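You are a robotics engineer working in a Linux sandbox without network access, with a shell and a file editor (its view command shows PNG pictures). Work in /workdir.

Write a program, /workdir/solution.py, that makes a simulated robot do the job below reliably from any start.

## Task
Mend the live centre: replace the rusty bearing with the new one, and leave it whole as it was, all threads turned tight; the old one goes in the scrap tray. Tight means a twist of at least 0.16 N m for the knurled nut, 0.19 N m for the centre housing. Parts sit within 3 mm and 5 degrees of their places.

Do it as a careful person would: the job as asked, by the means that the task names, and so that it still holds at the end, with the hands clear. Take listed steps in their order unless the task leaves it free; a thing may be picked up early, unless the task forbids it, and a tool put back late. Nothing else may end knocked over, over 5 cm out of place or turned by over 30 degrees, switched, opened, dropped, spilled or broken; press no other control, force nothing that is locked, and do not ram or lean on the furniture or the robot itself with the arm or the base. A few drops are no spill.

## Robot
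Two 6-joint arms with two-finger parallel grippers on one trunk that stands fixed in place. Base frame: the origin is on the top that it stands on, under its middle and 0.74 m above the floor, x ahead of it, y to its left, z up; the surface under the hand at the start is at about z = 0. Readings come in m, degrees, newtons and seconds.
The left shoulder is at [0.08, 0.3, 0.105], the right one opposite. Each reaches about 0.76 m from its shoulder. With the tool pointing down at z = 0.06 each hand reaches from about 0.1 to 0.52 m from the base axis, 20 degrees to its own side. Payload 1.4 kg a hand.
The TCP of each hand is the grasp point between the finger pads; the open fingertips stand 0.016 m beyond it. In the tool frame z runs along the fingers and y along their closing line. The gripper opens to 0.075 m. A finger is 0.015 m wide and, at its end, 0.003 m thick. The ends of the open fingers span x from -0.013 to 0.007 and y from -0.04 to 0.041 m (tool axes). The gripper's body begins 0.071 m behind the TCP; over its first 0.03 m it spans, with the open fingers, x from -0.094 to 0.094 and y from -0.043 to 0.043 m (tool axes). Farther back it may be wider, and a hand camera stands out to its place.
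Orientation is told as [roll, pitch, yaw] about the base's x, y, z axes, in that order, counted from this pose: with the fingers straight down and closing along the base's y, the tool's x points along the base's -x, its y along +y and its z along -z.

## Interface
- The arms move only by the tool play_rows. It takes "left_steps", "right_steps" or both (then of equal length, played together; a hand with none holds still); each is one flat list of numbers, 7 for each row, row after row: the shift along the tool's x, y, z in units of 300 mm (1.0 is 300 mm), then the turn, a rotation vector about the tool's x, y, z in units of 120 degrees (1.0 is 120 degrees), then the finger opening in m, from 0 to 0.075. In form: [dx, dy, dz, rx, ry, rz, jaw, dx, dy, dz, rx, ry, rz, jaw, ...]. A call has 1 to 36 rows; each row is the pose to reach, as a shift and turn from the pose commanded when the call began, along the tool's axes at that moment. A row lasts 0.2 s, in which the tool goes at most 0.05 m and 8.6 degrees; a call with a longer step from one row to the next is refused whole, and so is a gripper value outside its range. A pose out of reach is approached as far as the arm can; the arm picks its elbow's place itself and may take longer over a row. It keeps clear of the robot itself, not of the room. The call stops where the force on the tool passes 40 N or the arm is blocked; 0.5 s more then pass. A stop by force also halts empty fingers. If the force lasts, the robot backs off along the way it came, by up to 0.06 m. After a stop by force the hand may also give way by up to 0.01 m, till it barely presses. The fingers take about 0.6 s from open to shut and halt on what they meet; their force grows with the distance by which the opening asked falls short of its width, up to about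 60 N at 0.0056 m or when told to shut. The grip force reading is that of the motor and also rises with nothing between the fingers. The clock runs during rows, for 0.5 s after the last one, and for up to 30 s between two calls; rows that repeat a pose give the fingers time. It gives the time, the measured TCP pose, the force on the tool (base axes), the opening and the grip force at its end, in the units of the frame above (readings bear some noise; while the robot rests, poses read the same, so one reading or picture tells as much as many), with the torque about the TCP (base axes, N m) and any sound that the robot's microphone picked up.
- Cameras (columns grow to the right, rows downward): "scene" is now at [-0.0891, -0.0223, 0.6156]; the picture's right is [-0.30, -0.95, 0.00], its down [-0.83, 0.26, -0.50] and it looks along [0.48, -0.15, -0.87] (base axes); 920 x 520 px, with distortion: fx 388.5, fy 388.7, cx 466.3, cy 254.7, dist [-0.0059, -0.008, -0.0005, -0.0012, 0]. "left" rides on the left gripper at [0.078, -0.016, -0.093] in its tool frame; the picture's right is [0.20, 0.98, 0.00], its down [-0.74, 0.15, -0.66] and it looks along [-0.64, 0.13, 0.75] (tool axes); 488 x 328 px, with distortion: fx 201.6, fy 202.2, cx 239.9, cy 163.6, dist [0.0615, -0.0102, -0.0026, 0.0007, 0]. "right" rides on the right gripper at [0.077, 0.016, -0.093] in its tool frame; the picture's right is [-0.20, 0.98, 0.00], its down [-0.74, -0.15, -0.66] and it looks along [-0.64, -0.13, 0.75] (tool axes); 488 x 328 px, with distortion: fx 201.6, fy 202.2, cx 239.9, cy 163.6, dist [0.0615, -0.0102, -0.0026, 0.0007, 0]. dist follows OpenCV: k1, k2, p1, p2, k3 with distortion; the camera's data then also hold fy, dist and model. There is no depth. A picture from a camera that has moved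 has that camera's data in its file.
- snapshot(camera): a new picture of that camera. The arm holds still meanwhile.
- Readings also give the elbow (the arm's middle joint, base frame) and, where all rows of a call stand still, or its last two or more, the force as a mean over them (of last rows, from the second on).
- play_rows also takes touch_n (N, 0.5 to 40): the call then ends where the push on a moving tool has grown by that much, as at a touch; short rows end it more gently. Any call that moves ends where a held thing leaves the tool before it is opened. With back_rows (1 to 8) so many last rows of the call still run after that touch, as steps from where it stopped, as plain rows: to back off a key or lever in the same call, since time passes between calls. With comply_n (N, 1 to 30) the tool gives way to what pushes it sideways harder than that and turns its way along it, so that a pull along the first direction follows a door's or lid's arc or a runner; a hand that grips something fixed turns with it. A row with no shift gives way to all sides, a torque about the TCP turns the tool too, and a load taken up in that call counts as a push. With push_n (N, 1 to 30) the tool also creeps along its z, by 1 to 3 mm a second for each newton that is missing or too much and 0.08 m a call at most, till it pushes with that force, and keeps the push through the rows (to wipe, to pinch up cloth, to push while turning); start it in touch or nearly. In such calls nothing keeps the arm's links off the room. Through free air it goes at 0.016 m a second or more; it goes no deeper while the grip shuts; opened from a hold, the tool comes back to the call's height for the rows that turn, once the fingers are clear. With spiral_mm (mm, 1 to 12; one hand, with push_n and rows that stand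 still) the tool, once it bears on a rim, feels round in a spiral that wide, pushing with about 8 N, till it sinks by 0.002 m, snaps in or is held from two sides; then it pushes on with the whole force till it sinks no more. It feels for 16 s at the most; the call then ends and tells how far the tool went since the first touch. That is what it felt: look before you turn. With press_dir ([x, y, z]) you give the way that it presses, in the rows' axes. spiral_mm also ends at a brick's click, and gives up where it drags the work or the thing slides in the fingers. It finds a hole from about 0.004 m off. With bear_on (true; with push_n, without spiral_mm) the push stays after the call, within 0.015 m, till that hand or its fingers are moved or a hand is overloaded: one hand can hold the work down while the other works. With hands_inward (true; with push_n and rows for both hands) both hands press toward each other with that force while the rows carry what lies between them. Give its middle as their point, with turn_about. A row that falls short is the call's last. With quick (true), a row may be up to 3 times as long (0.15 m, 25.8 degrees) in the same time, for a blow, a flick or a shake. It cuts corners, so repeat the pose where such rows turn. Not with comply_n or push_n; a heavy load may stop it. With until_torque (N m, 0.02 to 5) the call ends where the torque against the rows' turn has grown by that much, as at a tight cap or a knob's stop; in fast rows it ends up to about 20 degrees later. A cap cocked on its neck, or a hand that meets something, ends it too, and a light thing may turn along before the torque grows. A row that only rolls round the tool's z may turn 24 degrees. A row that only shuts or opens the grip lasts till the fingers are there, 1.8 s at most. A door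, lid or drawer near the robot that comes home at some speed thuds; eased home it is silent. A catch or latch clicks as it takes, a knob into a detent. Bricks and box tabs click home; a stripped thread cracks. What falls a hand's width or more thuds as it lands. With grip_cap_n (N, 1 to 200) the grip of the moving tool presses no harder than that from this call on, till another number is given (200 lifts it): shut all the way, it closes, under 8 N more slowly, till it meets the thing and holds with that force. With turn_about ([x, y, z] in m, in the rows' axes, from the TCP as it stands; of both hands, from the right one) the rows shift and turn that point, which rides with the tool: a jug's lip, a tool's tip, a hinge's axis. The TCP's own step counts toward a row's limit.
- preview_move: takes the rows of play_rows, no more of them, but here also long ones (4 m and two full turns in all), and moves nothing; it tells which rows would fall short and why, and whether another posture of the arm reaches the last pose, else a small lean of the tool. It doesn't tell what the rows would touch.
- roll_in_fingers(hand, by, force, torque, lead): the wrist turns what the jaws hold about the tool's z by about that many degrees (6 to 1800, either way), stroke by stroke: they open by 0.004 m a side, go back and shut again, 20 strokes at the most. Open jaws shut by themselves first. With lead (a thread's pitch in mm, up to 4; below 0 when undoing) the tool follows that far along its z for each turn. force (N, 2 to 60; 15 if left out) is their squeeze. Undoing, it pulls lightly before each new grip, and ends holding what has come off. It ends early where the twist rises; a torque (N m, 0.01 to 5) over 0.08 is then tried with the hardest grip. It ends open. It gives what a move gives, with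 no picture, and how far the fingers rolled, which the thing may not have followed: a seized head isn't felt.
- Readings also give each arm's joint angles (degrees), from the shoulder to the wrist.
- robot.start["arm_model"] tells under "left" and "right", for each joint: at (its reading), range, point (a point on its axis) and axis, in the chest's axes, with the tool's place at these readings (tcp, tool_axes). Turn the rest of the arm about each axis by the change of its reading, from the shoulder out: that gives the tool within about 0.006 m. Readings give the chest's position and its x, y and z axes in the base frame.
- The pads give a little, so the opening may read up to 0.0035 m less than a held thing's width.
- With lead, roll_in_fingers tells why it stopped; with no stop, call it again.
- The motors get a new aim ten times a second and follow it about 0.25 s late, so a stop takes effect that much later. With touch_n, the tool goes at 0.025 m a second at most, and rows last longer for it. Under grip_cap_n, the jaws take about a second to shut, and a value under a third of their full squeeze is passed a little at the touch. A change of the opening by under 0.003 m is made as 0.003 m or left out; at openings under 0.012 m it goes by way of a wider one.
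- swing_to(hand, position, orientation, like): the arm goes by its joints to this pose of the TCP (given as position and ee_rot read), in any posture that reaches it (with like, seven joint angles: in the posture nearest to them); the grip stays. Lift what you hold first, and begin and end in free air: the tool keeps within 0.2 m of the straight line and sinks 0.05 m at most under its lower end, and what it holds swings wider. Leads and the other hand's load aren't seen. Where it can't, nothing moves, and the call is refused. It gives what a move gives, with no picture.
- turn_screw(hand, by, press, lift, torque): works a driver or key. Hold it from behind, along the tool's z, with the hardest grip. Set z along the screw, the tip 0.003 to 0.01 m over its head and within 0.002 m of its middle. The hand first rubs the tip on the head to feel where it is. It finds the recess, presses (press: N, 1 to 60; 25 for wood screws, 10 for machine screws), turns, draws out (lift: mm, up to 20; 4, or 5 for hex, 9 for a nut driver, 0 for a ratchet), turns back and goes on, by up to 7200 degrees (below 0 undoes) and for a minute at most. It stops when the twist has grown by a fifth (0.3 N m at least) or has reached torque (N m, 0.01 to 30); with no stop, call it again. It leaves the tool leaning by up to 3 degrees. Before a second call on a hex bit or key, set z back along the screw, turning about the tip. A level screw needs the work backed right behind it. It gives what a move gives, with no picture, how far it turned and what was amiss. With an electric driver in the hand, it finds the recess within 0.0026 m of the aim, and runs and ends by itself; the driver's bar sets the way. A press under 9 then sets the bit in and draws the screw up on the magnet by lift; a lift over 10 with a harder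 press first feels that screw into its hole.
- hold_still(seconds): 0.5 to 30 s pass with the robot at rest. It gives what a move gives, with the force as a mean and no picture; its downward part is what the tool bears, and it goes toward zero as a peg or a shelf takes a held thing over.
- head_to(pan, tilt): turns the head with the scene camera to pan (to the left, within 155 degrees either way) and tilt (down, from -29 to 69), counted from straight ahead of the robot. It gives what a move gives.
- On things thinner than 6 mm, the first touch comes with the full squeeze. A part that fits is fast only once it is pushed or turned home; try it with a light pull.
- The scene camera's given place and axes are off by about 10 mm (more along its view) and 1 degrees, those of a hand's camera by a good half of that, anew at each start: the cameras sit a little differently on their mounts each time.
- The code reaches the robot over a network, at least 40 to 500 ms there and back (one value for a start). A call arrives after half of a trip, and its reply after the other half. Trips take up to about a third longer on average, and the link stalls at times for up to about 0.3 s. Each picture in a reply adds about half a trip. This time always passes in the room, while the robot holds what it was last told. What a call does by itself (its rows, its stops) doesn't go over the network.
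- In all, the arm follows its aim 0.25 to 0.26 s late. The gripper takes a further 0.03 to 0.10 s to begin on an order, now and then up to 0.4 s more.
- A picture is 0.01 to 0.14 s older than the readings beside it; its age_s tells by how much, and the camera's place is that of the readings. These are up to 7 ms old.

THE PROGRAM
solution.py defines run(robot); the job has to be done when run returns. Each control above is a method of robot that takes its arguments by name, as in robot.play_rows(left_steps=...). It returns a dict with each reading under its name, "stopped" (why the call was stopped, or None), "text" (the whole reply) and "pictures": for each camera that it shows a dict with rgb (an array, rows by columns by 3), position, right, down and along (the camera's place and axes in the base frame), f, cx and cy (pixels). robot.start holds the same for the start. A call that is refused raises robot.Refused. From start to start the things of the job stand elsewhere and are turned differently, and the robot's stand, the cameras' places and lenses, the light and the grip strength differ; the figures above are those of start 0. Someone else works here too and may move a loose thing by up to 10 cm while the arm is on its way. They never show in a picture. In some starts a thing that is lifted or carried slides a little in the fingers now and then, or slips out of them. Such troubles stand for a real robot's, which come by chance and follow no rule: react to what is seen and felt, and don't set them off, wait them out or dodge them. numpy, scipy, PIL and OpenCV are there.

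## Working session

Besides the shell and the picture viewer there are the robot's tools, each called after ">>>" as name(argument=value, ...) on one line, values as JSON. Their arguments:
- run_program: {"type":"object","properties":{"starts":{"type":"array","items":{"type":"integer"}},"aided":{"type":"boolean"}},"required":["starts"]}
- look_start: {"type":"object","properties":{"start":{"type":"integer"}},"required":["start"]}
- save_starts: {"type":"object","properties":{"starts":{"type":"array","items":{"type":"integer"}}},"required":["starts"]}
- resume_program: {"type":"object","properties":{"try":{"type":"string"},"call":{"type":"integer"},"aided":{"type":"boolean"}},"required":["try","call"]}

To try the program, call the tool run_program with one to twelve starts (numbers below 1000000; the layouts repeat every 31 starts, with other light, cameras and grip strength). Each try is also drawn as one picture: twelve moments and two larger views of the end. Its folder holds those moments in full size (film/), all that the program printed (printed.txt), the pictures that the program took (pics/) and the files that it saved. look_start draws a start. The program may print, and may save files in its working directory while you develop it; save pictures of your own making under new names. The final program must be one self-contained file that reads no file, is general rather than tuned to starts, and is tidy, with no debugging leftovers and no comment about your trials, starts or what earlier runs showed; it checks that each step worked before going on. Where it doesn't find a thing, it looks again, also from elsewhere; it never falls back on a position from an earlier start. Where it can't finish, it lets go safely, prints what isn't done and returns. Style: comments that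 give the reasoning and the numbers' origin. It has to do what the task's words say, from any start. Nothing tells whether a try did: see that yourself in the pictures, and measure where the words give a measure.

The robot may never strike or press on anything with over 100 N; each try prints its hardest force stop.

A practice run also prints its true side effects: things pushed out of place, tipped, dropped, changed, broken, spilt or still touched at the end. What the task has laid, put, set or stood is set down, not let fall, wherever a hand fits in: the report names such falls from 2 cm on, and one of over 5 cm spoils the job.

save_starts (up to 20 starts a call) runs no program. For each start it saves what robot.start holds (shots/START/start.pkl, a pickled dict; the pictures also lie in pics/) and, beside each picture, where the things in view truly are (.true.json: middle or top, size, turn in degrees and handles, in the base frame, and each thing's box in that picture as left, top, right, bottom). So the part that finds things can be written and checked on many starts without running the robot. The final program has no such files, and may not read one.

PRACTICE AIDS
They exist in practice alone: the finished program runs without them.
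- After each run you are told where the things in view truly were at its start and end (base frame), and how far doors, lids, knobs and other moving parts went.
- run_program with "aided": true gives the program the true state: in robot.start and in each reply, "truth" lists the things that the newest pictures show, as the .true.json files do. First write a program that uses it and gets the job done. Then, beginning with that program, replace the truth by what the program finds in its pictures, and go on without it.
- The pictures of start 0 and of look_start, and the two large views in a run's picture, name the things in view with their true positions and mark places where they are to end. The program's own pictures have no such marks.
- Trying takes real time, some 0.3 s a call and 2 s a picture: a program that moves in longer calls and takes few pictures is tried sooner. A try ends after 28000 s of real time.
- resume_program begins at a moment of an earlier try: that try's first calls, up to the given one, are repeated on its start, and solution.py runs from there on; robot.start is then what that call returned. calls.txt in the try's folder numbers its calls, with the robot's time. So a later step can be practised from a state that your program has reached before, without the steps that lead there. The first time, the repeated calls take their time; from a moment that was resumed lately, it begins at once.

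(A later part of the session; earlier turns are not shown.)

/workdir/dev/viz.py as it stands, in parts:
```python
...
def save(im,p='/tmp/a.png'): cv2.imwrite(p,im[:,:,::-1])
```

>>> run_program(starts=[142,143,144,145,146,147,148,149,150,151,152,153])

```text
start 142: the program ran to its end; ended at 868 s after 438 calls; force stops 0; side effects: none; picture: runs/054_start142/film.png
truly, at the start (base frame, m): new bearing middle [0.125, 0.155, 0.006], turned 41.0 degrees; centre housing middle [0.19, -0.06, 0.124], turned -90.0 degrees; scrap tray middle [0.2, -0.39, 0.013], turned -88.0 degrees; leaflet middle [0.363, 0.042, 0.133], turned -92.0 degrees
truly, at the end (base frame, m): centre housing middle [0.19, -0.06, 0.124], turned 134.0 degrees; rusty bearing middle [0.198, -0.387, 0.01], turned 137.0 degrees; scrap top [0.2, -0.39, 0.004], turned -88.0 degrees; leaflet middle [0.363, 0.042, 0.133], turned -92.0 degrees; scrap tray middle [0.2, -0.39, 0.013], turned -88.0 degrees
The knurled nut is tight: it stood a twist of 0.48 N m.
The centre housing is tight: it stood a twist of 0.40 N m.
The live centre is mended.

start 143: the program ran to its end; ended at 810 s after 442 calls; force stops 0; side effects: none; picture: runs/054_start143/film.png
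truly, at the start (base frame, m): new bearing middle [0.01, -0.108, 0.006], turned 46.0 degrees; centre housing middle [0.212, -0.156, 0.124], turned -45.0 degrees; scrap top [0.453, -0.382, 0.004], turned -43.0 degrees; scrap tray middle [0.453, -0.382, 0.013], turned -43.0 degrees; leaflet middle [0.306, 0.046, 0.133], turned -43.0 degrees
truly, at the end (base frame, m): centre housing middle [0.212, -0.156, 0.124], turned 174.0 degrees; rusty bearing middle [0.452, -0.381, 0.01], turned -160.0 degrees; scrap top [0.453, -0.382, 0.004], turned -43.0 degrees; leaflet middle [0.306, 0.046, 0.133], turned -43.0 degrees
The new bearing did not go on; trying again.
The knurled nut is tight: it stood a twist of 0.44 N m.
The centre housing is tight: it stood a twist of 0.31 N m.
The live centre is mended.

start 144: the program ran to its end; ended at 735 s after 435 calls; force stops 0; side effects: none; picture: runs/054_start144/film.png
truly, at the start (base frame, m): new bearing middle [0.302, 0.153, 0.006], turned 115.0 degrees; centre housing middle [0.19, 0.19, 0.124], turned -90.0 degrees; scrap top [0.2, -0.14, 0.004], turned -88.0 degrees; leaflet middle [0.475, 0.208, 0.133], turned -79.0 degrees; scrap tray middle [0.2, -0.14, 0.013], turned -88.0 degrees
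truly, at the end (base frame, m): centre housing middle [0.19, 0.19, 0.124], turned 126.0 degrees; rusty bearing middle [0.202, -0.147, 0.01], turned -22.0 degrees; scrap top [0.201, -0.146, 0.004], turned -88.0 degrees; leaflet middle [0.475, 0.208, 0.133], turned -79.0 degrees; scrap tray middle [0.201, -0.146, 0.013], turned -88.0 degrees
The knurled nut is tight: it stood a twist of 0.65 N m.
The centre housing is tight: it stood a twist of 0.54 N m.
The live centre is mended.

start 145: the program ran to its end; ended at 762 s after 462 calls; force stops 0; side effects: none; picture: runs/054_start145/film.png
truly, at the start (base frame, m): new bearing middle [0.19, 0.204, 0.006], turned 97.0 degrees; centre housing middle [0.19, 0.09, 0.124], turned -90.0 degrees; scrap top [0.2, -0.24, 0.004], turned -88.0 degrees; leaflet middle [0.417, 0.112, 0.133], turned -91.0 degrees; scrap tray middle [0.2, -0.24, 0.013], turned -88.0 degrees
truly, at the end (base frame, m): centre housing middle [0.19, 0.09, 0.124], turned 134.0 degrees; rusty bearing middle [0.194, -0.241, 0.01], turned 74.0 degrees; scrap top [0.2, -0.24, 0.004], turned -88.0 degrees; leaflet middle [0.417, 0.112, 0.133], turned -91.0 degrees; scrap tray middle [0.2, -0.24, 0.013], turned -88.0 degrees
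Centre housing: it slid in the fingers; trying again.
The knurled nut is tight: it stood a twist of 0.56 N m.
The centre housing is tight: it stood a twist of 0.37 N m.
The live centre is mended.

start 146: the program ran to its end; ended at 820 s after 513 calls; force stops 0; side effects: none; picture: runs/054_start146/film.png
truly, at the start (base frame, m): new bearing middle [0.137, 0.081, 0.006], turned -164.0 degrees; centre housing middle [0.19, 0.19, 0.124], turned -90.0 degrees; scrap top [0.2, -0.14, 0.004], turned -88.0 degrees; leaflet middle [0.438, 0.245, 0.133], turned -107.0 degrees; scrap tray middle [0.2, -0.14, 0.013], turned -88.0 degrees
truly, at the end (base frame, m): centre housing middle [0.19, 0.19, 0.124], turned 141.0 degrees; rusty bearing middle [0.198, -0.142, 0.01], turned -41.0 degrees; scrap top [0.2, -0.14, 0.004], turned -88.0 degrees; leaflet middle [0.438, 0.245, 0.133], turned -107.0 degrees; scrap tray middle [0.2, -0.14, 0.013], turned -88.0 degrees
Brass spacer: the brass spacer slipped out; trying again.
The distance ring did not go on; trying again.
The knurled nut did not go on; trying again.
The knurled nut is tight: it stood a twist of 0.84 N m.
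The centre housing is tight: it stood a twist of 0.63 N m.
The live centre is mended.

start 147: the program ran to its end; ended at 783 s after 449 calls; force stops 0; side effects: none; picture: runs/054_start147/film.png
truly, at the start (base frame, m): new bearing middle [0.215, -0.172, 0.006], turned -80.0 degrees; centre housing middle [0.14, -0.16, 0.124], turned -90.0 degrees; scrap top [0.15, -0.49, 0.004], turned -88.0 degrees; leaflet middle [0.44, -0.192, 0.133], turned -98.0 degrees; scrap tray middle [0.15, -0.49, 0.013], turned -88.0 degrees
truly, at the end (base frame, m): centre housing middle [0.14, -0.16, 0.124], turned 164.0 degrees; rusty bearing middle [0.149, -0.489, 0.01], turned 153.0 degrees; scrap top [0.15, -0.49, 0.004], turned -88.0 degrees; leaflet middle [0.44, -0.192, 0.133], turned -98.0 degrees
The knurled nut is tight: it stood a twist of 0.51 N m.
The centre housing is tight: it stood a twist of 0.47 N m.
The live centre is mended.

start 148: the program ran to its end; ended at 524 s after 251 calls; force stops 0; side effects: none; picture: runs/054_start148/film.png
truly, at the start (base frame, m): new bearing middle [0.238, 0.222, 0.006], turned 104.0 degrees; centre housing middle [0.19, -0.11, 0.124], turned -90.0 degrees; scrap tray middle [0.2, -0.44, 0.013], turned -88.0 degrees; leaflet middle [0.389, -0.031, 0.133], turned -91.0 degrees
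truly, at the end (base frame, m): new bearing middle [0.261, 0.296, 0.006], turned 104.0 degrees; brass sleeve middle [0.19, -0.11, 0.07], turned -90.0 degrees; thrust race middle [0.19, -0.11, 0.083], turned -90.0 degrees; red bearing middle [0.19, -0.11, 0.102], turned -89.0 degrees; green seal middle [0.19, -0.11, 0.11], turned -89.0 degrees; knurled nut middle [0.191, -0.298, 0.006], turned 86.0 degrees; centre housing middle [0.146, -0.59, 0.078], turned 3.0 degrees; rusty bearing middle [0.19, -0.11, 0.058], turned -90.0 degrees; scrap top [0.2, -0.44, 0.004], turned -88.0 degrees; leaflet middle [0.389, -0.031, 0.133], turned -91.0 degrees
Knurled nut: the knurled nut slipped out; trying again.
Looking for the knurled nut.
Knurled nut: the fingers shut to 34 mm, which is not its width; trying again.
Knurled nut: the fingers shut to 33 mm, which is not its width; trying again.
Knurled nut: the fingers shut to 33 mm, which is not its width; trying again.
Knurled nut: the fingers shut to 34 mm, which is not its width; trying again.
Knurled nut: the fingers shut to 33 mm, which is not its width; trying again.
Knurled nut: the fingers shut to 34 mm, which is not its width; trying again.
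Knurled nut: the fingers shut to 33 mm, which is not its width; trying again.
Knurled nut: the fingers shut to 34 mm, which is not its width; trying again.
Knurled nut: the fingers shut to 33 mm, which is not its width; trying again.
Knurled nut: the fingers shut to 34 mm, which is not its width; trying again.
Knurled nut: the fingers shut to 34 mm, which is not its width; trying again.
Knurled nut: the fingers shut to 34 mm, which is not its width; trying again.
Stopped: the knurled nut would not go where it belongs. Not done: park the knurled nut, park the green seal, park the red bearing, park the distance ring, park the thrust race, park the brass spacer, scrap the rusty bearing, mount the new bearing, mount the brass spacer, mount the thrust race, mount the distance ring, mount the red bearing, mount the green seal, mount the knurled nut, mount the centre housing

start 149: the program ran to its end; ended at 828 s after 430 calls; force stops 0; side effects: none; picture: runs/054_start149/film.png
truly, at the start (base frame, m): new bearing middle [0.209, 0.073, 0.006], turned 175.0 degrees; centre housing middle [0.19, -0.11, 0.124], turned -90.0 degrees; scrap tray middle [0.2, -0.44, 0.013], turned -88.0 degrees; leaflet middle [0.408, -0.004, 0.133], turned -77.0 degrees
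truly, at the end (base frame, m): centre housing middle [0.19, -0.11, 0.124], turned 131.0 degrees; rusty bearing middle [0.198, -0.437, 0.01], turned 172.0 degrees; scrap top [0.2, -0.44, 0.004], turned -88.0 degrees; leaflet middle [0.408, -0.004, 0.133], turned -77.0 degrees
The knurled nut is tight: it stood a twist of 0.27 N m.
The centre housing is tight: it stood a twist of 0.45 N m.
The live centre is mended.

start 150: the program ran to its end; ended at 804 s after 450 calls; force stops 1, the hardest at 40 N; side effects: none; picture: runs/054_start150/film.png
truly, at the start (base frame, m): new bearing middle [0.132, 0.174, 0.006], turned 110.0 degrees; centre housing middle [0.19, 0.09, 0.124], turned -90.0 degrees; scrap top [0.2, -0.24, 0.004], turned -88.0 degrees; scrap tray middle [0.2, -0.24, 0.013], turned -88.0 degrees; leaflet middle [0.419, 0.011, 0.133], turned -99.0 degrees
truly, at the end (base frame, m): centre housing middle [0.19, 0.09, 0.124], turned 128.0 degrees; rusty bearing middle [0.193, -0.239, 0.01], turned -59.0 degrees; scrap top [0.2, -0.24, 0.004], turned -88.0 degrees; scrap tray middle [0.2, -0.24, 0.013], turned -88.0 degrees; leaflet middle [0.419, 0.011, 0.133], turned -99.0 degrees
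The knurled nut is tight: it stood a twist of 0.76 N m.
The centre housing is tight: it stood a twist of 0.54 N m.
The live centre is mended.

start 151: the program ran to its end; ended at 823 s after 427 calls; force stops 0; side effects: none; picture: runs/054_start151/film.png
truly, at the start (base frame, m): new bearing middle [0.167, 0.083, 0.006], turned -175.0 degrees; centre housing middle [0.19, -0.11, 0.124], turned -90.0 degrees; leaflet middle [0.45, -0.21, 0.133], turned -84.0 degrees; scrap tray middle [0.2, -0.44, 0.013], turned -88.0 degrees
truly, at the end (base frame, m): centre housing middle [0.19, -0.11, 0.124], turned 131.0 degrees; rusty bearing middle [0.2, -0.437, 0.01], turned 164.0 degrees; scrap top [0.2, -0.44, 0.004], turned -88.0 degrees; leaflet middle [0.45, -0.21, 0.133], turned -84.0 degrees
The knurled nut is tight: it stood a twist of 0.77 N m.
The centre housing is tight: it stood a twist of 0.57 N m.
The live centre is mended.

start 152: the program ran to its end; ended at 806 s after 482 calls; force stops 0; side effects: none; picture: runs/054_start152/film.png
truly, at the start (base frame, m): new bearing middle [0.074, 0.163, 0.006], turned -179.0 degrees; centre housing middle [0.19, 0.09, 0.124], turned -90.0 degrees; scrap top [0.2, -0.24, 0.004], turned -88.0 degrees; leaflet middle [0.414, 0.129, 0.133], turned -102.0 degrees; scrap tray middle [0.2, -0.24, 0.013], turned -88.0 degrees
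truly, at the end (base frame, m): centre housing middle [0.19, 0.09, 0.124], turned 152.0 degrees; rusty bearing middle [0.183, -0.24, 0.01], turned -58.0 degrees; scrap top [0.2, -0.24, 0.004], turned -88.0 degrees; leaflet middle [0.414, 0.129, 0.133], turned -102.0 degrees; scrap tray middle [0.2, -0.24, 0.013], turned -88.0 degrees
Red bearing: the red bearing slipped out; trying again.
The knurled nut is tight: it stood a twist of 0.69 N m.
The centre housing is tight: it stood a twist of 0.70 N m.
The live centre is mended.

start 153: the program ran to its end; ended at 721 s after 429 calls; force stops 1, the hardest at 40 N; side effects: none; picture: runs/054_start153/film.png
truly, at the start (base frame, m): new bearing middle [0.198, 0.084, 0.006], turned 156.0 degrees; centre housing middle [0.19, -0.11, 0.124], turned -90.0 degrees; scrap tray middle [0.2, -0.44, 0.013], turned -88.0 degrees; leaflet middle [0.409, -0.015, 0.133], turned -78.0 degrees
truly, at the end (base frame, m): centre housing middle [0.19, -0.11, 0.124], turned 128.0 degrees; rusty bearing middle [0.198, -0.438, 0.01], turned 160.0 degrees; scrap top [0.2, -0.44, 0.004], turned -88.0 degrees; leaflet middle [0.409, -0.015, 0.133], turned -78.0 degrees
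The knurled nut is tight: it stood a twist of 0.60 N m.
The centre housing is tight: it stood a twist of 0.63 N m.
The live centre is mended.
```

View /workdir/runs/054_start148/film.png

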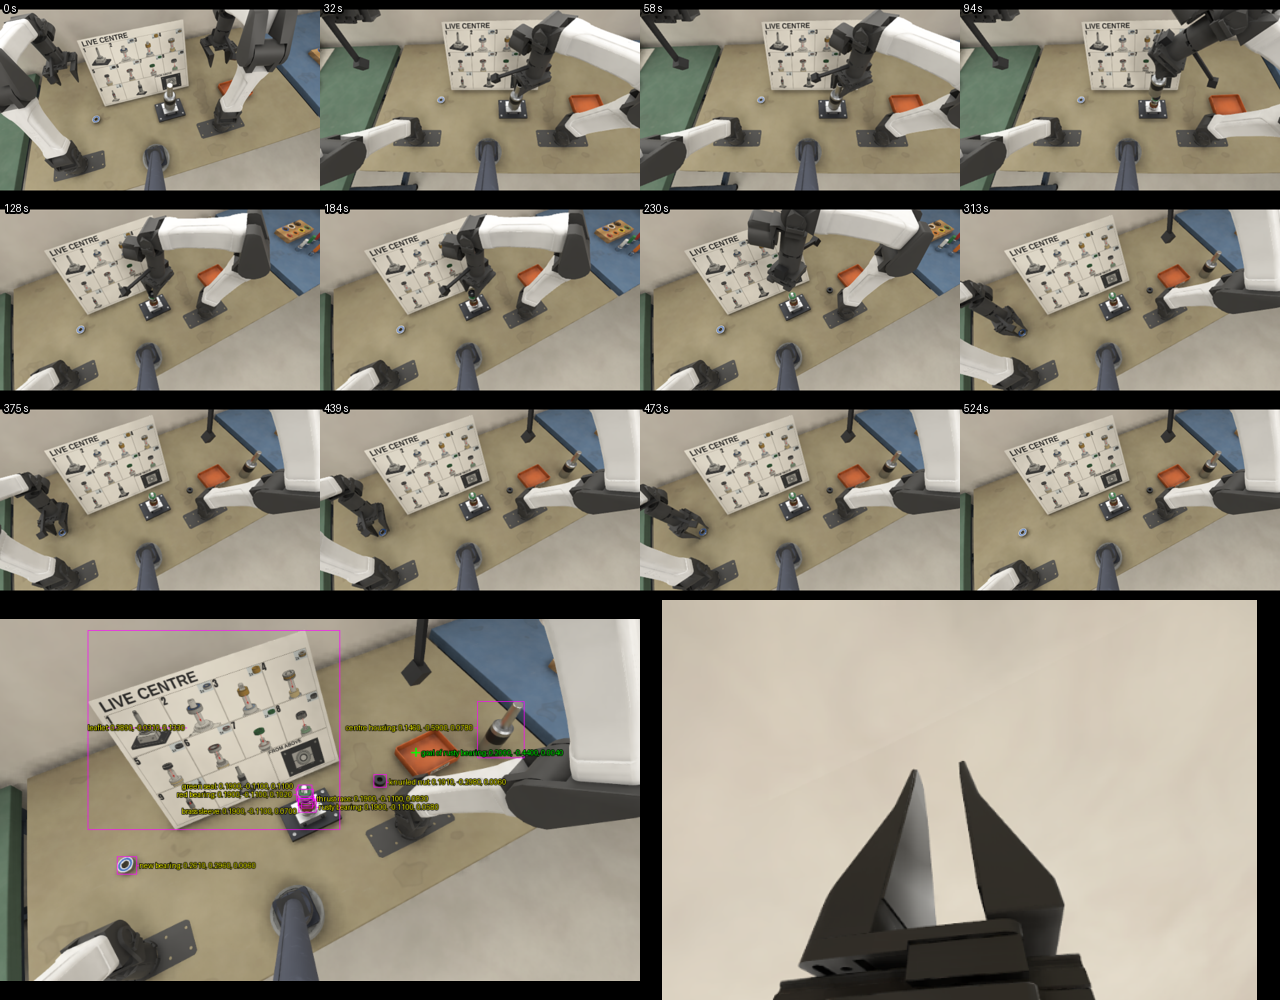

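```bash
cd /workdir; cat dev/src/e_things.py; ls runs/054_start148 runs/054_start148/pics | head -80
```

```text
from d_vision import *


# ---------------------------------------------------------------- the things, as measured in pictures

PITCH = 0.0015                              # of both threads
SHOULDER, SHAFT_TOP = 0.114, 0.126          # between these heights the shaft is the nut's thinner thread
TIP = 0.016                                 # the fingertips stand this far beyond the TCP
TIP_HALF = 0.006                            # half their width
PLATE, PLATE_TOP = (0.045, 0.062), 0.010
CLAMP, CLAMP_TOP = (0.026, 0.032), 0.034
TRAY, TRAY_TOP, TRAY_FLOOR = (0.065, 0.050), 0.025, 0.004
LEAFLET, LEAFLET_TOP, LEAFLET_LEAN = (0.210, 0.0755), 0.265, 29.5     # a sheet that leans back over its foot
LEAFLET_HEEL = 0.042                        # the foot goes this much farther back
BORE = 0.008
BEVEL = 0.00015                             # a ring's rounded edges show so far inside its corners
RING_GRIP, HARD_GRIP = 35, 200              # N; 200 lifts the cap
RING_SLACK = (0.95, 0.3, 0.15)              # a flat top may mirror the dark hand or a lamp, so its lightness says little


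@dataclass(eq=False)
class Part:
    """A ring of the stack.  Its frame is in the middle of its underside."""
    name: str
    radius: float
    height: float
    seat: float                             # the height of its underside when it is in place
    tint: tuple                             # of the band halfway across its top
    band: tuple = None                      # a polished ring mirrors the table but for this band of its top
    drop: float = 0                         # the band's colour goes so far down the sides
    turns: float = 0                        # of its thread
    turned: float = 0                       # how many of them are undone
    mounted: bool = True                    # on the shaft
    spot: np.ndarray = None                 # where it was last seen: under its waist, as low as it reaches
    axis: np.ndarray = None                 # given where it does not stand upright on the bare table
    not_at: tuple = ()                      # where it seemed to be, and could not be had
    shift: np.ndarray = None                # how far off the axis it seemed to be when it was on it
    sure: bool = True                       # false after a fall, until the fingers have had it again
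    weight, grip, taper, reversible = 0.0, RING_GRIP, 0.0, True
    # How it may come to rest, as [height of its lowest point, level rotation vector]: flat on the
    # table, the tray's floor, the plate or another ring; leaning; or on its edge.
    LIES = np.roll(np.vstack([np.outer([0, TRAY_FLOOR, PLATE_TOP, 0.02], UP), circle(np.pi / 2, 0, 12, 0, 165),
                              *(circle(np.radians(18 * k), 0, 2 + 4 * k) for k in (1, 2, 3, 4))]), 1, 1)

    @property
    def balls(self):
        return np.c_[circle(self.radius - 0.006, self.height / 2, 4), [0.007] * 4]

    @property
    def width(self):
        return 2 * self.radius

    @property
    def gape(self):                         # the opening for going round it
        return self.width + 0.018

    @property
    def waist(self):
        return self.height / 2

    def waist_height(self, axis):
        """Over its lowest point."""
        return self.radius * norm(axis[..., :2]) + self.waist * np.abs(axis[..., 2])

    def lying(self, values):
        """Its frames for [spot, level rotation vector]."""
        M = nudge(values @ np.eye(5, 6))
        M[..., :3, 3] += self.waist_height(M[..., :3, 2])[..., None] * UP - self.waist * M[..., :3, 2]
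        return M

    def askew(self, yaw):
        """The share of its axis that lies along the closing line of a hand with this yaw."""
        return np.abs(about(2, yaw)[..., 1] @ self.axis)

    def pick_up(self):
        self.spot, self.axis, self.not_at, self.mounted, self.sure = None, None, (), False, True

    def lose(self):
        self.spot, self.axis, self.not_at = None, None, (*self.not_at, self.spot)

    def fall_on_shaft(self):
        self.pick_up()
        self.mounted, self.turned, self.sure = True, self.turns, False

    def blocks(self, at):
        if self.axis is None:
            return self.upright_blocks(at)
        long = self.height / 2 * norm(self.axis[:2]) + self.radius * abs(self.axis[2])
        return [block(at + (self.height / 2 - self.waist) * self.axis, (long, self.radius), 0,
                      at[2] + 2 * self.waist_height(self.axis), atand(self.axis[1], self.axis[0]))]

    def upright_blocks(self, at):
        return [block(at, radius=self.radius, top=at[2] + self.height)]

    def tumbled_shape(self):
        """As it looks on any ground and from any side.  Spots inside its wall always show on it."""
        r, h = self.radius - BEVEL, self.height
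        face = ([arc(self.band[1], h, 0, 330, 12, HUE), arc(self.band[0], h, 0, 315, 8, HUE, (-1, 0))] if self.band and not self.drop
                else [arc(0.006 if self.turns else BORE - 0.0003, h, 0, 315, 8, ANY)])
        return Shape(lambda eye: np.vstack([arc(r, 0, -75, 75, 12, ANY), arc(r, h, 105, 255, 12, ANY), flanks(eye, r, 0, h, 5, ANY), *face]),
                     circle(np.mean(self.band), h, 12) if self.band else circle((r + BORE) / 2, h / 2, 12), self.tint, RING_SLACK, round=True)

    def shape(self, ground=TABLE, on_shaft=False):
        r, h = self.radius, self.height
        inner, outer = self.band or (BORE, r)
        far = 115 if on_shaft else 172      # the shaft hides the far side
        if self.band:
            edges = [arc(outer, h - self.drop, -75, 75, 12, HUE), arc(outer, h, 95, far, 6, HUE), arc(outer, h, -far, -95, 6, HUE)]
            if inner > BORE + 0.001 or not on_shaft:
                edges.append(arc(inner, h, -75, 75, 7, HUE, (-1, 0)))
            if not on_shaft:
                edges.append(arc(inner, h - self.drop, 110, 250, 6, HUE, (-1, 0)))
        else:
            edges = [arc(r - BEVEL, BEVEL, -80, 80, 14, ground), arc(r - BEVEL, h - BEVEL, -70, 70, 5, ANY),
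                     arc(r - BEVEL, h - BEVEL, 95, far, 7, ground), arc(r - BEVEL, h - BEVEL, -far, -95, 7, ground)]
        return Shape(lambda eye: np.vstack(edges), circle((inner + outer) / 2, h, 12, -far, far), self.tint, RING_SLACK, round=True)


class Housing(Part):
    weight, grip, taper, width, gape = 7.5, HARD_GRIP, 0.008, 0.0237, 0.06      # the width is the shank's, where it is held
    SHANK, BAND, BODY = 0.011, (0.051, 0.079), 0.093
    waist, reversible, LIES = np.mean(BAND), False, np.roll(circle(np.pi / 2, 0, 48), 1, 1)

    @property
    def balls(self):
        return np.array([[0, 0, z, self.radius + 0.003] for z in (0.02, 0.05, 0.08)])

    def upright_blocks(self, at):
        return [block(at, radius=self.radius, top=at[2] + self.BODY), block(at, radius=self.SHANK, top=at[2] + self.height)]

    def tumbled_shape(self):
        upright = self.shape()
        return Shape(lambda eye: np.vstack([upright.outline(eye), flanks(eye, self.radius, 0, self.BAND[0], 8, ANY), arc(self.radius, 0, -70, 70, 8, ANY)]),
                     upright.spots, self.tint, RING_SLACK, round=True)

    def shape(self, ground=TABLE, on_shaft=False):
        r, (low, high) = self.radius, self.BAND

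        def outline(eye):
            return np.vstack([flanks(eye, r, low, high, 8, DARK), arc(r, low, -70, 70, 14, DARK, (0, -1)),
                              arc(r, high, -70, 70, 14, DARK, (0, 1)), arc(0.0096, self.height, 100, 260, 8, ANY, (0.7, 0.7)),
                              flanks(eye, 0.0116, self.BODY + 0.01, self.height, 8, ANY, 0.0017)])
        spots = np.vstack([circle(r, z, 5, -60, 60) for z in (low + 0.007, high - 0.007)])
        return Shape(outline, spots, self.tint, round=True)


def parts():
    """The housing, the rings from the top down as the leaflet shows them, and the new bearing."""
    return [Housing("centre housing", 0.0235, 0.156, 0.046, (-1.0, -0.1, -0.03), turns=3.3),
            Part("knurled nut", 0.0147, 0.012, 0.115, (-0.8, -0.36, -0.09), turns=6.1),
            Part("green seal", 0.014, 0.008, 0.106, (-0.3, -0.47, 0.45)),
            Part("red bearing", 0.016, 0.009, 0.097, (-0.25, 0.38, -0.35), band=(0.0105, 0.0133)),
            Part("distance ring", 0.012, 0.008, 0.089, (-0.9, -0.3, -0.08)),
            Part("thrust race", 0.016, 0.012, 0.077, (-0.1, -0.3, -0.07), band=(0.0082, 0.0158), drop=0.0027),
            Part("brass spacer", 0.013, 0.014, 0.063, (-0.2, 0.8, 0.22)),
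            Part("rusty bearing", 0.0175, 0.011, 0.052, (-0.8, 0.25, -0.1)),
            Part("new bearing", 0.0175, 0.011, 0.052, (-0.2, -0.82, -0.11), band=(0.0106, 0.0148), mounted=False)]


def rummage(view, part, places):
    """The best match of a part that has come to rest anyhow, at one of these places."""
    shape, eye, turned_over = part.tumbled_shape(), view.frame[:3, 3], frame(part.height * UP, about(0, 180))

    def place(values):                      # a ring's two faces are alike, so the one that shows counts as its top
        M = inverse(view.frame) @ part.lying(values)
        return np.where((part.reversible & (facing_share(M) < 0))[..., None, None], M @ turned_over, M)

    def facing_share(M):
        return (-(M[..., :3, 2] * M[..., :3, 3]).sum(-1) - part.waist) / norm(M[..., :3, 3])

    def edge_on(M):                         # seen so, a ring is a box, and fits on any straight edge
        return part.reversible & (facing_share(M) < 0.3)

    # Every lie is tried on the rays to the 300 places where its colour stands out most.
    places = places[::1 if part.reversible else 5] + part.radius / 2 * UP
    like = likeness(view.layers[..., :3], shape.tint, shape.slack) * view.open * (1 - view.layers[..., 3])
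    inner, outer = (view.sample(like, view.pixels(apply(inverse(view.frame), places)[:, None] + circle(k * part.radius, 0, 12))).mean(-1)
                    for k in (0.75, 1.7))
    rays, lies = places[np.argsort(0.6 * outer - inner)[:300]] - eye, np.c_[np.zeros((len(part.LIES), 2)), part.LIES]
    heights = apply(part.lying(lies), part.waist * UP[None])[:, 0, 2]
    guesses = (lies + (eye + rays[:, None] * ((heights - eye[2]) / rays[:, 2:])[..., None]) @ np.diag([1, 1, 0, 0, 0])[:3]).reshape(-1, 5)
    placed = shape.facing(place(guesses))
    score = (contrast_score(view, shape, shape.outline(np.array([0.1, 0, 0.1])), placed, view.gap) + colour_score(view, shape, placed)
             - 0.15 * edge_on(placed) - 0.05 * guesses[:, 3:].any(1))
    matches = []
    for _ in range(6):
        best = guesses[score.argmax()]
        matches.append(match(view, shape, place, best, [0.002, 0.002, 0.004, 0.15, 0.15], view.gap, tries=400))
        matches[-1].outline -= 0.2 * edge_on(place(matches[-1].values))
        score[(norm(guesses[:, :2] - best[:2]) < 0.012) & (norm(guesses[:, 3:] - best[3:]) < 0.3)] = -9
    return max(matches, key=lambda m: 2 * m.merit + m.outline + m.contrast + m.colour)


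def fixture_outline(eye):
    """The dark plate and the bright top of the clamp, where the live centre does not hide them."""
    column = [block((0, 0), radius=0.026, top=0.14), block((0, 0), radius=0.013, top=0.2)]
    clamp = block((0, 0), CLAMP, 0.002, CLAMP_TOP + 0.001)
    return np.vstack([unhidden(box_outline(eye, PLATE, PLATE_TOP, 0, 16, TABLE), eye, column + [clamp]),
                      unhidden(box_outline(eye, CLAMP, CLAMP_TOP, CLAMP_TOP, 10, LIGHT), eye, column)])


def on_leaflet(across, up):
    """A point of the leaflet's front, whose frame has its y pointing away from the reader."""
    return stack(across * LEAFLET[0], (2 * up - 1) * LEAFLET[1], up * LEAFLET_TOP)


def leaflet_outline(eye):
    edges = [straight(on_leaflet(-1, 0), on_leaflet(1, 0), (0, -1, 0), 24, TABLE, 0.02)]
    for side in (-1, 1):                    # seen from beyond its end, a side stands before the foot
        kind = LIGHT if side * eye[0] > LEAFLET[0] else TABLE
        edges.append(straight(on_leaflet(side, 0), on_leaflet(side, 0.55), (side, 0, 0), 12, kind))
    return np.vstack(edges)


def feet_outline(eye):
    """The robot's two foot plates, without the stretches that the arms hide."""
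    edges = box_outline(eye, FOOT, 0.002, 0.002, 20, TABLE)
    edges = edges[(edges[:, 1] > 0.05) | (edges[:, 0] < -0.03) & (edges[:, 1] < -0.04)]
    edges[:, :2] += (0.06, -0.3)
    return np.vstack([edges, edges * [1, -1, 1, 1, -1, 1, 1, -1, 1, 1]])


def finger_points(opening, side, points):
    """Points of a finger, given in mm with y counted from its pad."""
    return (np.array(points) / 1000 + [0, opening / 2, 0]) * [1, side, 1]


def fingers_outline(opening):
    edges = []
    for side in (-1, 1):
        tip, pad, heel, back, knee, root = finger_points(opening, side, [
            (5.1, 2.8, 16), (5.1, 0, 16), (-7.7, 0, 16), (-42.8, 1.5, -25), (5.1, 7.6, -10.9), (5.1, 21.9, -45)])
        out = np.array([0, side, 0])
        edges += [straight(tip, knee, out, 10, DARK), straight(knee, root, out, 14, DARK), straight(tip, pad, UP, 3, DARK, 0.35),
                  straight(pad, heel, -out, 4, DARK, 0.25), straight(heel, back, -out, 14, DARK)]
    return np.vstack(edges)


FINGER_HULLS = ([(5, 3, 16), (5, 0, 16), (-8, 0, 16), (5, 7.6, -11), (-43, 1.5, -25), (5, 0, -25)],
                [(5, 7.6, -11), (5, 0, -11), (-43, 1.5, -25), (6, 30, -60), (6, 0, -60), (-60, 3, -60)],
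                [(-70, -40, -60), (-70, 20, -60), (10, 20, -60), (10, -40, -60), (20, 20, -100), (20, -40, -100)])
FIXTURE = Shape(fixture_outline, lattice([-0.03, 0, 0.03], [-0.052, 0.052], [PLATE_TOP]) * [0.8, 0.9, 1], (-0.7, -0.37, -0.08))
SCRAP_TRAY = Shape(lambda eye: box_outline(eye, np.subtract(TRAY, 0.0015), TRAY_TOP, 0.002, 10, TABLE),
                   lattice([-0.048, 0, 0.048], [-0.034, 0, 0.034], [0.015]), (-0.3, 0.85, -0.15), (0.5, 0.35, 0.15))
LEAFLET_FRONT = Shape(leaflet_outline, on_leaflet(*lattice(np.linspace(-0.93, 0.93, 8), [0.03, 0.3, 0.65]).T), (0.35, -0.2, -0.05), (0.35, 0.13, 0.08))
runs/054_start148:
calls.txt
film
film.png
pics
printed.txt
solution.py

runs/054_start148/pics:
000_left.json
000_left.png
000_right.json
000_right.png
000_scene.json
000_scene.png
008_scene.json
008_scene.png
011_right.json
011_right.png
015_right.json
015_right.png
047_right.json
047_right.png
055_right.json
055_right.png
064_scene.json
064_scene.png
068_right.json
068_right.png
115_scene.json
115_scene.png
116_right.json
116_right.png
119_left.json
119_left.png
122_left.json
122_left.png
124_left.json
124_left.png
136_scene.json
136_scene.png
138_left.json
138_left.png
140_left.json
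140_left.png
142_left.json
142_left.png
153_scene.json
153_scene.png
155_left.json
155_left.png
157_left.json
157_left.png
167_scene.json
167_scene.png
169_left.json
169_left.png
179_scene.json
179_scene.png
181_left.json
181_left.png
191_scene.json
191_scene.png
193_left.json
193_left.png
195_left.json
195_left.png
205_scene.json
205_scene.png
207_left.json
207_left.png
214_scene.json
214_scene.png
216_left.json
216_left.png
218_left.json
218_left.png
228_scene.json
228_scene.png
230_left.json
```

```bash
cd /workdir; cat dev/src/d_vision.py; cat runs/054_start148/calls.txt | sed -n 108,128p | cut -c1-200
```

```text
from c_space import *


# ---------------------------------------------------------------- seeing

# What an outline point expects: any change, a darker or a lighter inside, bare table outside,
# or the thing's own hue inside.
ANY, DARK, LIGHT, TABLE, HUE = 0, 1, -1, 2, 3
# A tint is the log of a colour over the table's, as lightness, red against blue, and green.
# Taken so, it is the same under every light and colour cast.
TINT_AXES = np.array([[1 / 3, 1 / 3, 1 / 3], [1, 0, -1], [-0.5, 1, -0.5]], np.float32)


def likeness(tints, tint, slack):
    return np.exp(-0.5 * (((tints - np.float32(tint)) / np.float32(slack)) ** 2).sum(-1))


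class View:
    """A picture with the frame of its camera."""

    def __init__(self, picture):
        axes, _, turn = np.linalg.svd(np.array([picture[k] for k in ("right", "down", "along")], float).T)
        self.frame = frame(np.array(picture["position"], float), axes @ turn)
        self.focal = np.array([picture["f"], picture.get("fy", picture["f"])])
        self.centre = np.array([picture["cx"], picture["cy"]])
        self.lens = picture.get("dist", [0] * 5)
        self.rgb = cv2.GaussianBlur(picture["rgb"].astype(np.float32), (0, 0), 0.6)
        self.tints = np.log(cv2.GaussianBlur(self.rgb, (0, 0), 0.6) + 8) @ TINT_AXES.T
        self.layers = np.dstack([self.tints, np.zeros_like(self.tints[..., 0])])    # fourth: is it table?
        self.open = np.ones(self.rgb.shape[:2], np.float32)                         # 0 behind the hand

    @property
    def gap(self):
        """How many pixels beside a ring's edge its colours are taken; from the head's height it shows smaller."""
        return 1.5 if self.frame[2, 3] > 0.5 else 2.5

    def pixels(self, points):
        """Where points of the camera's frame show."""
        depth = np.maximum(points[..., 2], 1e-3)
        x, y = points[..., 0] / depth, points[..., 1] / depth
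        k1, k2, p1, p2, k3 = self.lens
        r = np.minimum(x * x + y * y, 3)
        gain = 1 + r * (k1 + r * (k2 + r * k3))
        return stack(x * gain + 2 * p1 * x * y + p2 * (r + 2 * x * x),
                     y * gain + 2 * p2 * x * y + p1 * (r + 2 * y * y)) * self.focal + self.centre

    def project(self, points):
        return self.pixels(apply(inverse(self.frame), points))

    def sample(self, image, pixels):
        flat = pixels.reshape(-1, 2).astype(np.float32)
        rows = np.resize(flat, (len(flat) // 1000 + 1, 1000, 2))    # remap wants a picture's shape
        values = cv2.remap(image, rows, None, cv2.INTER_LINEAR, borderMode=cv2.BORDER_CONSTANT)
        return values.reshape(-1, *image.shape[2:])[:len(flat)].reshape(pixels.shape[:-1] + image.shape[2:])

    def shows(self, pixels):
        return self.sample(cv2.erode(self.open, np.ones((5, 5)), borderValue=0), pixels) > 0.5

    def hide(self, points):
        """Marks the hull of these points of the camera's frame as hidden."""
        cv2.fillConvexPoly(self.open, cv2.convexHull(self.pixels(points).clip(-4e3, 4e3).astype(np.int32)), 0)

    def learn_table(self, points, usual=None):
        """Takes the table's colour from points of which most lie on it; too few leave the usual one."""
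        pixels = self.project(points)
        pixels = pixels[self.shows(pixels)][:150]
        self.table = np.median(self.sample(self.tints, pixels), 0) if len(pixels) > 15 or usual is None else usual
        self.layers[..., :3] = self.tints - self.table
        self.layers[..., 3] = likeness(self.layers[..., :3], (-0.15, -0.01, 0), (0.55, 0.10, 0.055))

    def outline(self, placed, edges):
        """The pixels of outline points and their outward normals in the picture."""
        at, along, out = (self.pixels(apply(placed, edges[:, :3] + 1e-4 * step))
                          for step in (0, edges[:, 3:6], edges[:, 6:9]))
        normal = (along - at)[..., ::-1] * [1, -1]
        normal *= (np.sign(((out - at) * normal).sum(-1)) / (norm(normal) + 1e-12))[..., None]
        return at, normal

    def nearest_edges(self, at, normal, kind, hue, reach):
        """How many pixels along each normal the best edge lies, and how strong it is."""
        t = np.arange(-reach - 1, reach + 1.01, 0.5)
        line, beside = at[:, None] + normal[:, None] * t[:, None], (normal[:, ::-1] * [1, -1])[:, None]
        profile = sum(self.sample(self.rgb, line + k * beside) for k in (-1, 0, 1)) / 3
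        slope, t, kind = profile[:, 2:] - profile[:, :-2], t[2:-2], kind[:, None]
        rise = np.select([np.abs(kind) == 1, kind == HUE], [kind * slope.mean(-1), -slope @ (hue @ TINT_AXES)], np.sqrt((slope ** 2).mean(-1)))
        before, peak, after = rise[:, :-2], rise[:, 1:-1], rise[:, 2:]
        merit = np.sqrt(np.maximum(peak, 0)) * np.exp(-(t / reach) ** 2) * (peak >= before) * (peak > after)
        best = np.arange(len(at)), merit.argmax(1)
        shift = t[best[1]] + 0.25 * (before - after)[best] / np.minimum((before - 2 * peak + after)[best], -1e-6)
        found = (merit[best] > 0) & (peak[best] > 2.5)                  # grain stays below 2.5 grey levels
        return np.where(found, shift, 0), np.where(found, peak[best], 0)


def straight(a, b, out, n, kind, margin=0.08):
    """Outline points, as rows of place, direction, outward direction and kind."""
    a, b = np.array(a, float), np.array(b, float)
    return np.c_[a + (b - a) * np.linspace(margin, 1 - margin, n)[:, None], np.tile([*(b - a) / norm(b - a), *out, kind], (n, 1))]


def circle(radius, z, n, first=0, last=None):
    angles = np.linspace(first, first + 360 - 360 / n if last is None else last, n)
    return stack(radius * cosd(angles), radius * sind(angles), z)


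def arc(radius, z, first, last, n, kind, out=(1, 0)):
    radial = circle(1, 0, n, first, last)
    return np.c_[radial * radius + z * UP, np.cross(UP, radial), radial * out[0] + UP * out[1], np.full(n, kind)]


def flanks(eye, radius, bottom, top, n, kind, taper=0.0):
    angle = np.degrees(np.arccos(radius / max(norm(eye[:2]), radius)))
    return np.vstack([straight(e * radius + UP * bottom, e * (radius - taper) + UP * top, e, n, kind)
                      for e in circle(1, 0, 2, -angle, angle)])


def box_outline(eye, half, top, bottom, n, kind):
    """Against its ground a box shows the lower edges of its near sides and the upper of the others."""
    sides = []
    for k, out in enumerate(circle(1, 0, 4)):
        middle = out * half[k % 2] + UP * (bottom if eye @ out > half[k % 2] else top)
        along = np.cross(UP, out) * half[1 - k % 2]
        sides.append(straight(middle - along, middle + along, out, n, kind))
    return np.vstack(sides)


def unhidden(edges, eye, blocks):
    rays = edges[:, None, :3] + (eye - edges[:, None, :3]) * np.linspace(0.02, 0.6, 30)[:, None]
    return edges[distances(rays, blocks).min((1, 2)) > 0]


@dataclass
class Shape:
    """How a thing looks: its outline as seen from an eye point, and spots of a known tint."""
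    outline: callable
    spots: np.ndarray = None
    tint: tuple = (0, 0, 0)
    slack: tuple = (0.5, 0.3, 0.15)
    round: bool = False

    @property
    def hue(self):
        return np.r_[0, self.tint[1:]] / max(norm(self.tint[1:]), 1e-6)

    def facing(self, placed):
        """A round thing's frame is turned so that its x points to the camera."""
        if not self.round:
            return placed
        eye = -(placed[..., None, :3, 3] @ placed[..., :3, :3])[..., 0, :]
        return placed @ frame(np.zeros(3), about(2, atand(eye[..., 1], eye[..., 0])))


@dataclass
class Match:
    values: np.ndarray
    doubt: np.ndarray
    outline: float                          # the share of the outline that lies on an edge
    contrast: float                         # 1 if all of it parts the colours that it should
    colour: float                           # 1 if all spots have the right tint

    def __str__(self):  #DEV
        return f"[{self.merit:.2f}: o{self.outline:.2f} c{self.contrast:.2f} t{self.colour:.2f}] {np.round(self.values, 4).tolist()}"  #DEV
  #DEV
    @property
    def merit(self):
        return min(self.outline, 1.5 * self.contrast, 2 * self.colour)


def colour_score(view, shape, placed):
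    if shape.spots is None:
        return np.ones(placed.shape[:-2])
    pixels = view.pixels(apply(placed, shape.spots))
    shown = view.shows(pixels)
    like = likeness(view.sample(view.layers, pixels)[..., :3], shape.tint, shape.slack)
    return (like * shown).sum(-1) / np.maximum(shown.sum(-1), len(shape.spots) / 2)


def contrast_score(view, shape, edges, placed, gap):
    at, normal = view.outline(placed, edges)
    step = view.sample(view.layers, at + gap * normal) - view.sample(view.layers, at - gap * normal)
    kind, shown = edges[:, 9], view.shows(at)
    score = np.select([kind == TABLE, kind == ANY, kind == HUE],
                      [step[..., 3] / 0.8, norm(step[..., :3]) / 0.5, -step[..., :3] @ shape.hue / (0.55 * norm(shape.tint[1:]) + 1e-6)],
                      kind * step[..., 0] / 0.5)
    return (score.clip(-1, 1) * shown).sum(-1) / np.maximum(shown.sum(-1), len(edges) / 2)


def match(view, shape, place, guess, doubt, gap=3.0, tries=600):
    """Fits a shape to the picture; place(values) gives its frames in the camera's.

    A random search within the doubt (a covariance, or deviations) finds it to a pixel or two;
    least squares on the nearest edges, weighed against the guess, then settles it.
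    """
    doubt = np.diag(np.square(doubt)) if np.ndim(doubt) == 1 else doubt
    values, trust, root = np.array(guess, float), np.linalg.inv(doubt), np.linalg.cholesky(doubt)

    def edges_at(values):
        return shape.outline(inverse(shape.facing(place(values)))[:3, 3])

    for scale, share in ((1.3, 1), (0.5, 0.8), (0.2, 0.6)):
        some = values + scale * RANDOM.normal(size=(int(tries * share ** 2), len(values))) @ root.T
        some[0] = values
        placed = shape.facing(place(some))
        score = contrast_score(view, shape, edges_at(values), placed, max(gap * share, 1.3)) + 0.5 * colour_score(view, shape, placed)
        values = some[np.argmax(score - 0.006 * ((some - guess) @ trust * (some - guess)).sum(1))]
    for reach in (gap + 0.5, gap, 2, 1.5, 1.5):
        edges = edges_at(values)
        at, normal = view.outline(shape.facing(place(values)), edges)
        shown = view.shows(at)
        shift, strength = view.nearest_edges(at, normal, edges[:, 9], shape.hue, reach)
        # Neighbours err alike, so an outline counts as 40 points good to half a pixel.
        weight = shown * np.minimum(strength / 10, 1) / (1 + (shift / (0.25 * reach + 0.1)) ** 2) * 40 / len(edges) / 0.25
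        steps = 1e-3 * np.sqrt(np.diag(doubt))
        shifted = view.pixels(apply(shape.facing(place(values + np.diag(steps))), edges[:, :3]))
        slopes = ((shifted - at) * normal).sum(-1) / steps[:, None]
        after = np.linalg.inv(slopes * weight @ slopes.T + trust)
        values = values + after @ (slopes * weight @ shift - trust @ (values - guess))
    placed, on_edge = shape.facing(place(values)), (np.abs(shift) < 0.8) & (strength > 0) & shown
    view.drawn = getattr(view, "drawn", []) + [(at[shown], on_edge[shown])]  #DEV
    return Match(values, after, on_edge.sum() / max(shown.sum(), len(edges) / 2),
                 float(contrast_score(view, shape, edges, placed, gap)), float(colour_score(view, shape, placed)))


def standing(view):
    """place() for things that stand upright at [x, y, z, yaw]."""
    return lambda v: inverse(view.frame) @ frame(v[..., :3], about(2, v[..., 3]))


def sweep(view, shape, places, doubt, gap=2.0, keep=3):
    """The best match among many [x, y, z, yaw]; they are sifted by colour, then by outline."""
    place, edges = standing(view), shape.outline(np.array([0.2 * shape.round, 0, 0.5]))
    ground = edges[edges[:, 9] == TABLE][::3]
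    ground = ground[:, :3] + (0.006 + 1.5 * doubt[0]) * ground[:, 6:9] if len(ground) else shape.spots * [2.3, 2.3, 0]

    def sift(some):
        placed = shape.facing(place(some))
        return colour_score(view, shape, placed) * view.sample(view.layers[..., 3], view.pixels(apply(placed, ground))).mean(-1)

    colour = np.concatenate([sift(some) for some in np.array_split(places, len(places) // 20000 + 1)])
    order = np.argsort(-colour)[:2000]
    places = places[order]
    score = contrast_score(view, shape, edges, shape.facing(place(places)), gap + 0.5) + colour[order]
    matches = []
    for _ in range(keep):
        best = places[np.argmax(score)]
        matches.append(match(view, shape, place, best, doubt, gap, tries=300))
        score[norm(places[:, :2] - best[:2]) < 0.02] = -9
    return max(matches, key=lambda m: m.outline + m.contrast + 2 * m.colour)
108 274.1 s play_rows
109 274.6 s snapshot
110 278.6 s play_rows
111 279.2 s snapshot
112 282.0 s play_rows
113 283.6 s play_rows
114 285.3 s play_rows
115 286.9 s play_rows
116 288.5 s play_rows
117 290.6 s play_rows
118 292.3 s play_rows
119 294.2 s play_rows
120 295.8 s head_to
121 296.3 s snapshot
122 299.4 s play_rows
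123 299.9 s snapshot
124 303.2 s play_rows
125 303.7 s snapshot
126 306.0 s play_rows
127 307.6 s play_rows
128 309.2 s play_rows
```

```bash
cd /workdir; python3 - <<'E'
from PIL import Image
d='runs/054_start148/pics/'
a=[Image.open(d+n).convert('RGB') for n in ('115_scene.png','116_right.png','122_left.png')]
im=Image.new('RGB',(1000,520+340)); im.paste(a[0],(0,0)); im.paste(a[1],(0,525)); im.paste(a[2],(500,525)); im.save('/tmp/w/m.png')
E
cp solution.py /tmp/w/final_054.py; ls dev
```

```text
__pycache__
aims.py
arm3.py
build.py
dry.py
dry2.py
dset.py
e1.py
e10.py
e2.py
e3.py
e4.py
e5.py
e6.py
e7.py
e8.py
e9.py
ed.py
fing.py
fit_body.py
fit_body2.py
fit_err.py
fixcal.py
hook.py
inject.py
kin.py
kin2.py
lib0.py
lib1.py
lib2.py
logs.py
m1.py
mkset.py
mont.py
replay.py
src
vis0.py
vis1.py
viz.py
x1.py
x10.py
x11.py
x12.py
x13.py
x14.py
x15.py
x2.py
x3.py
x4.py
x5.py
x6.py
x7.py
x8.py
x9.py
```

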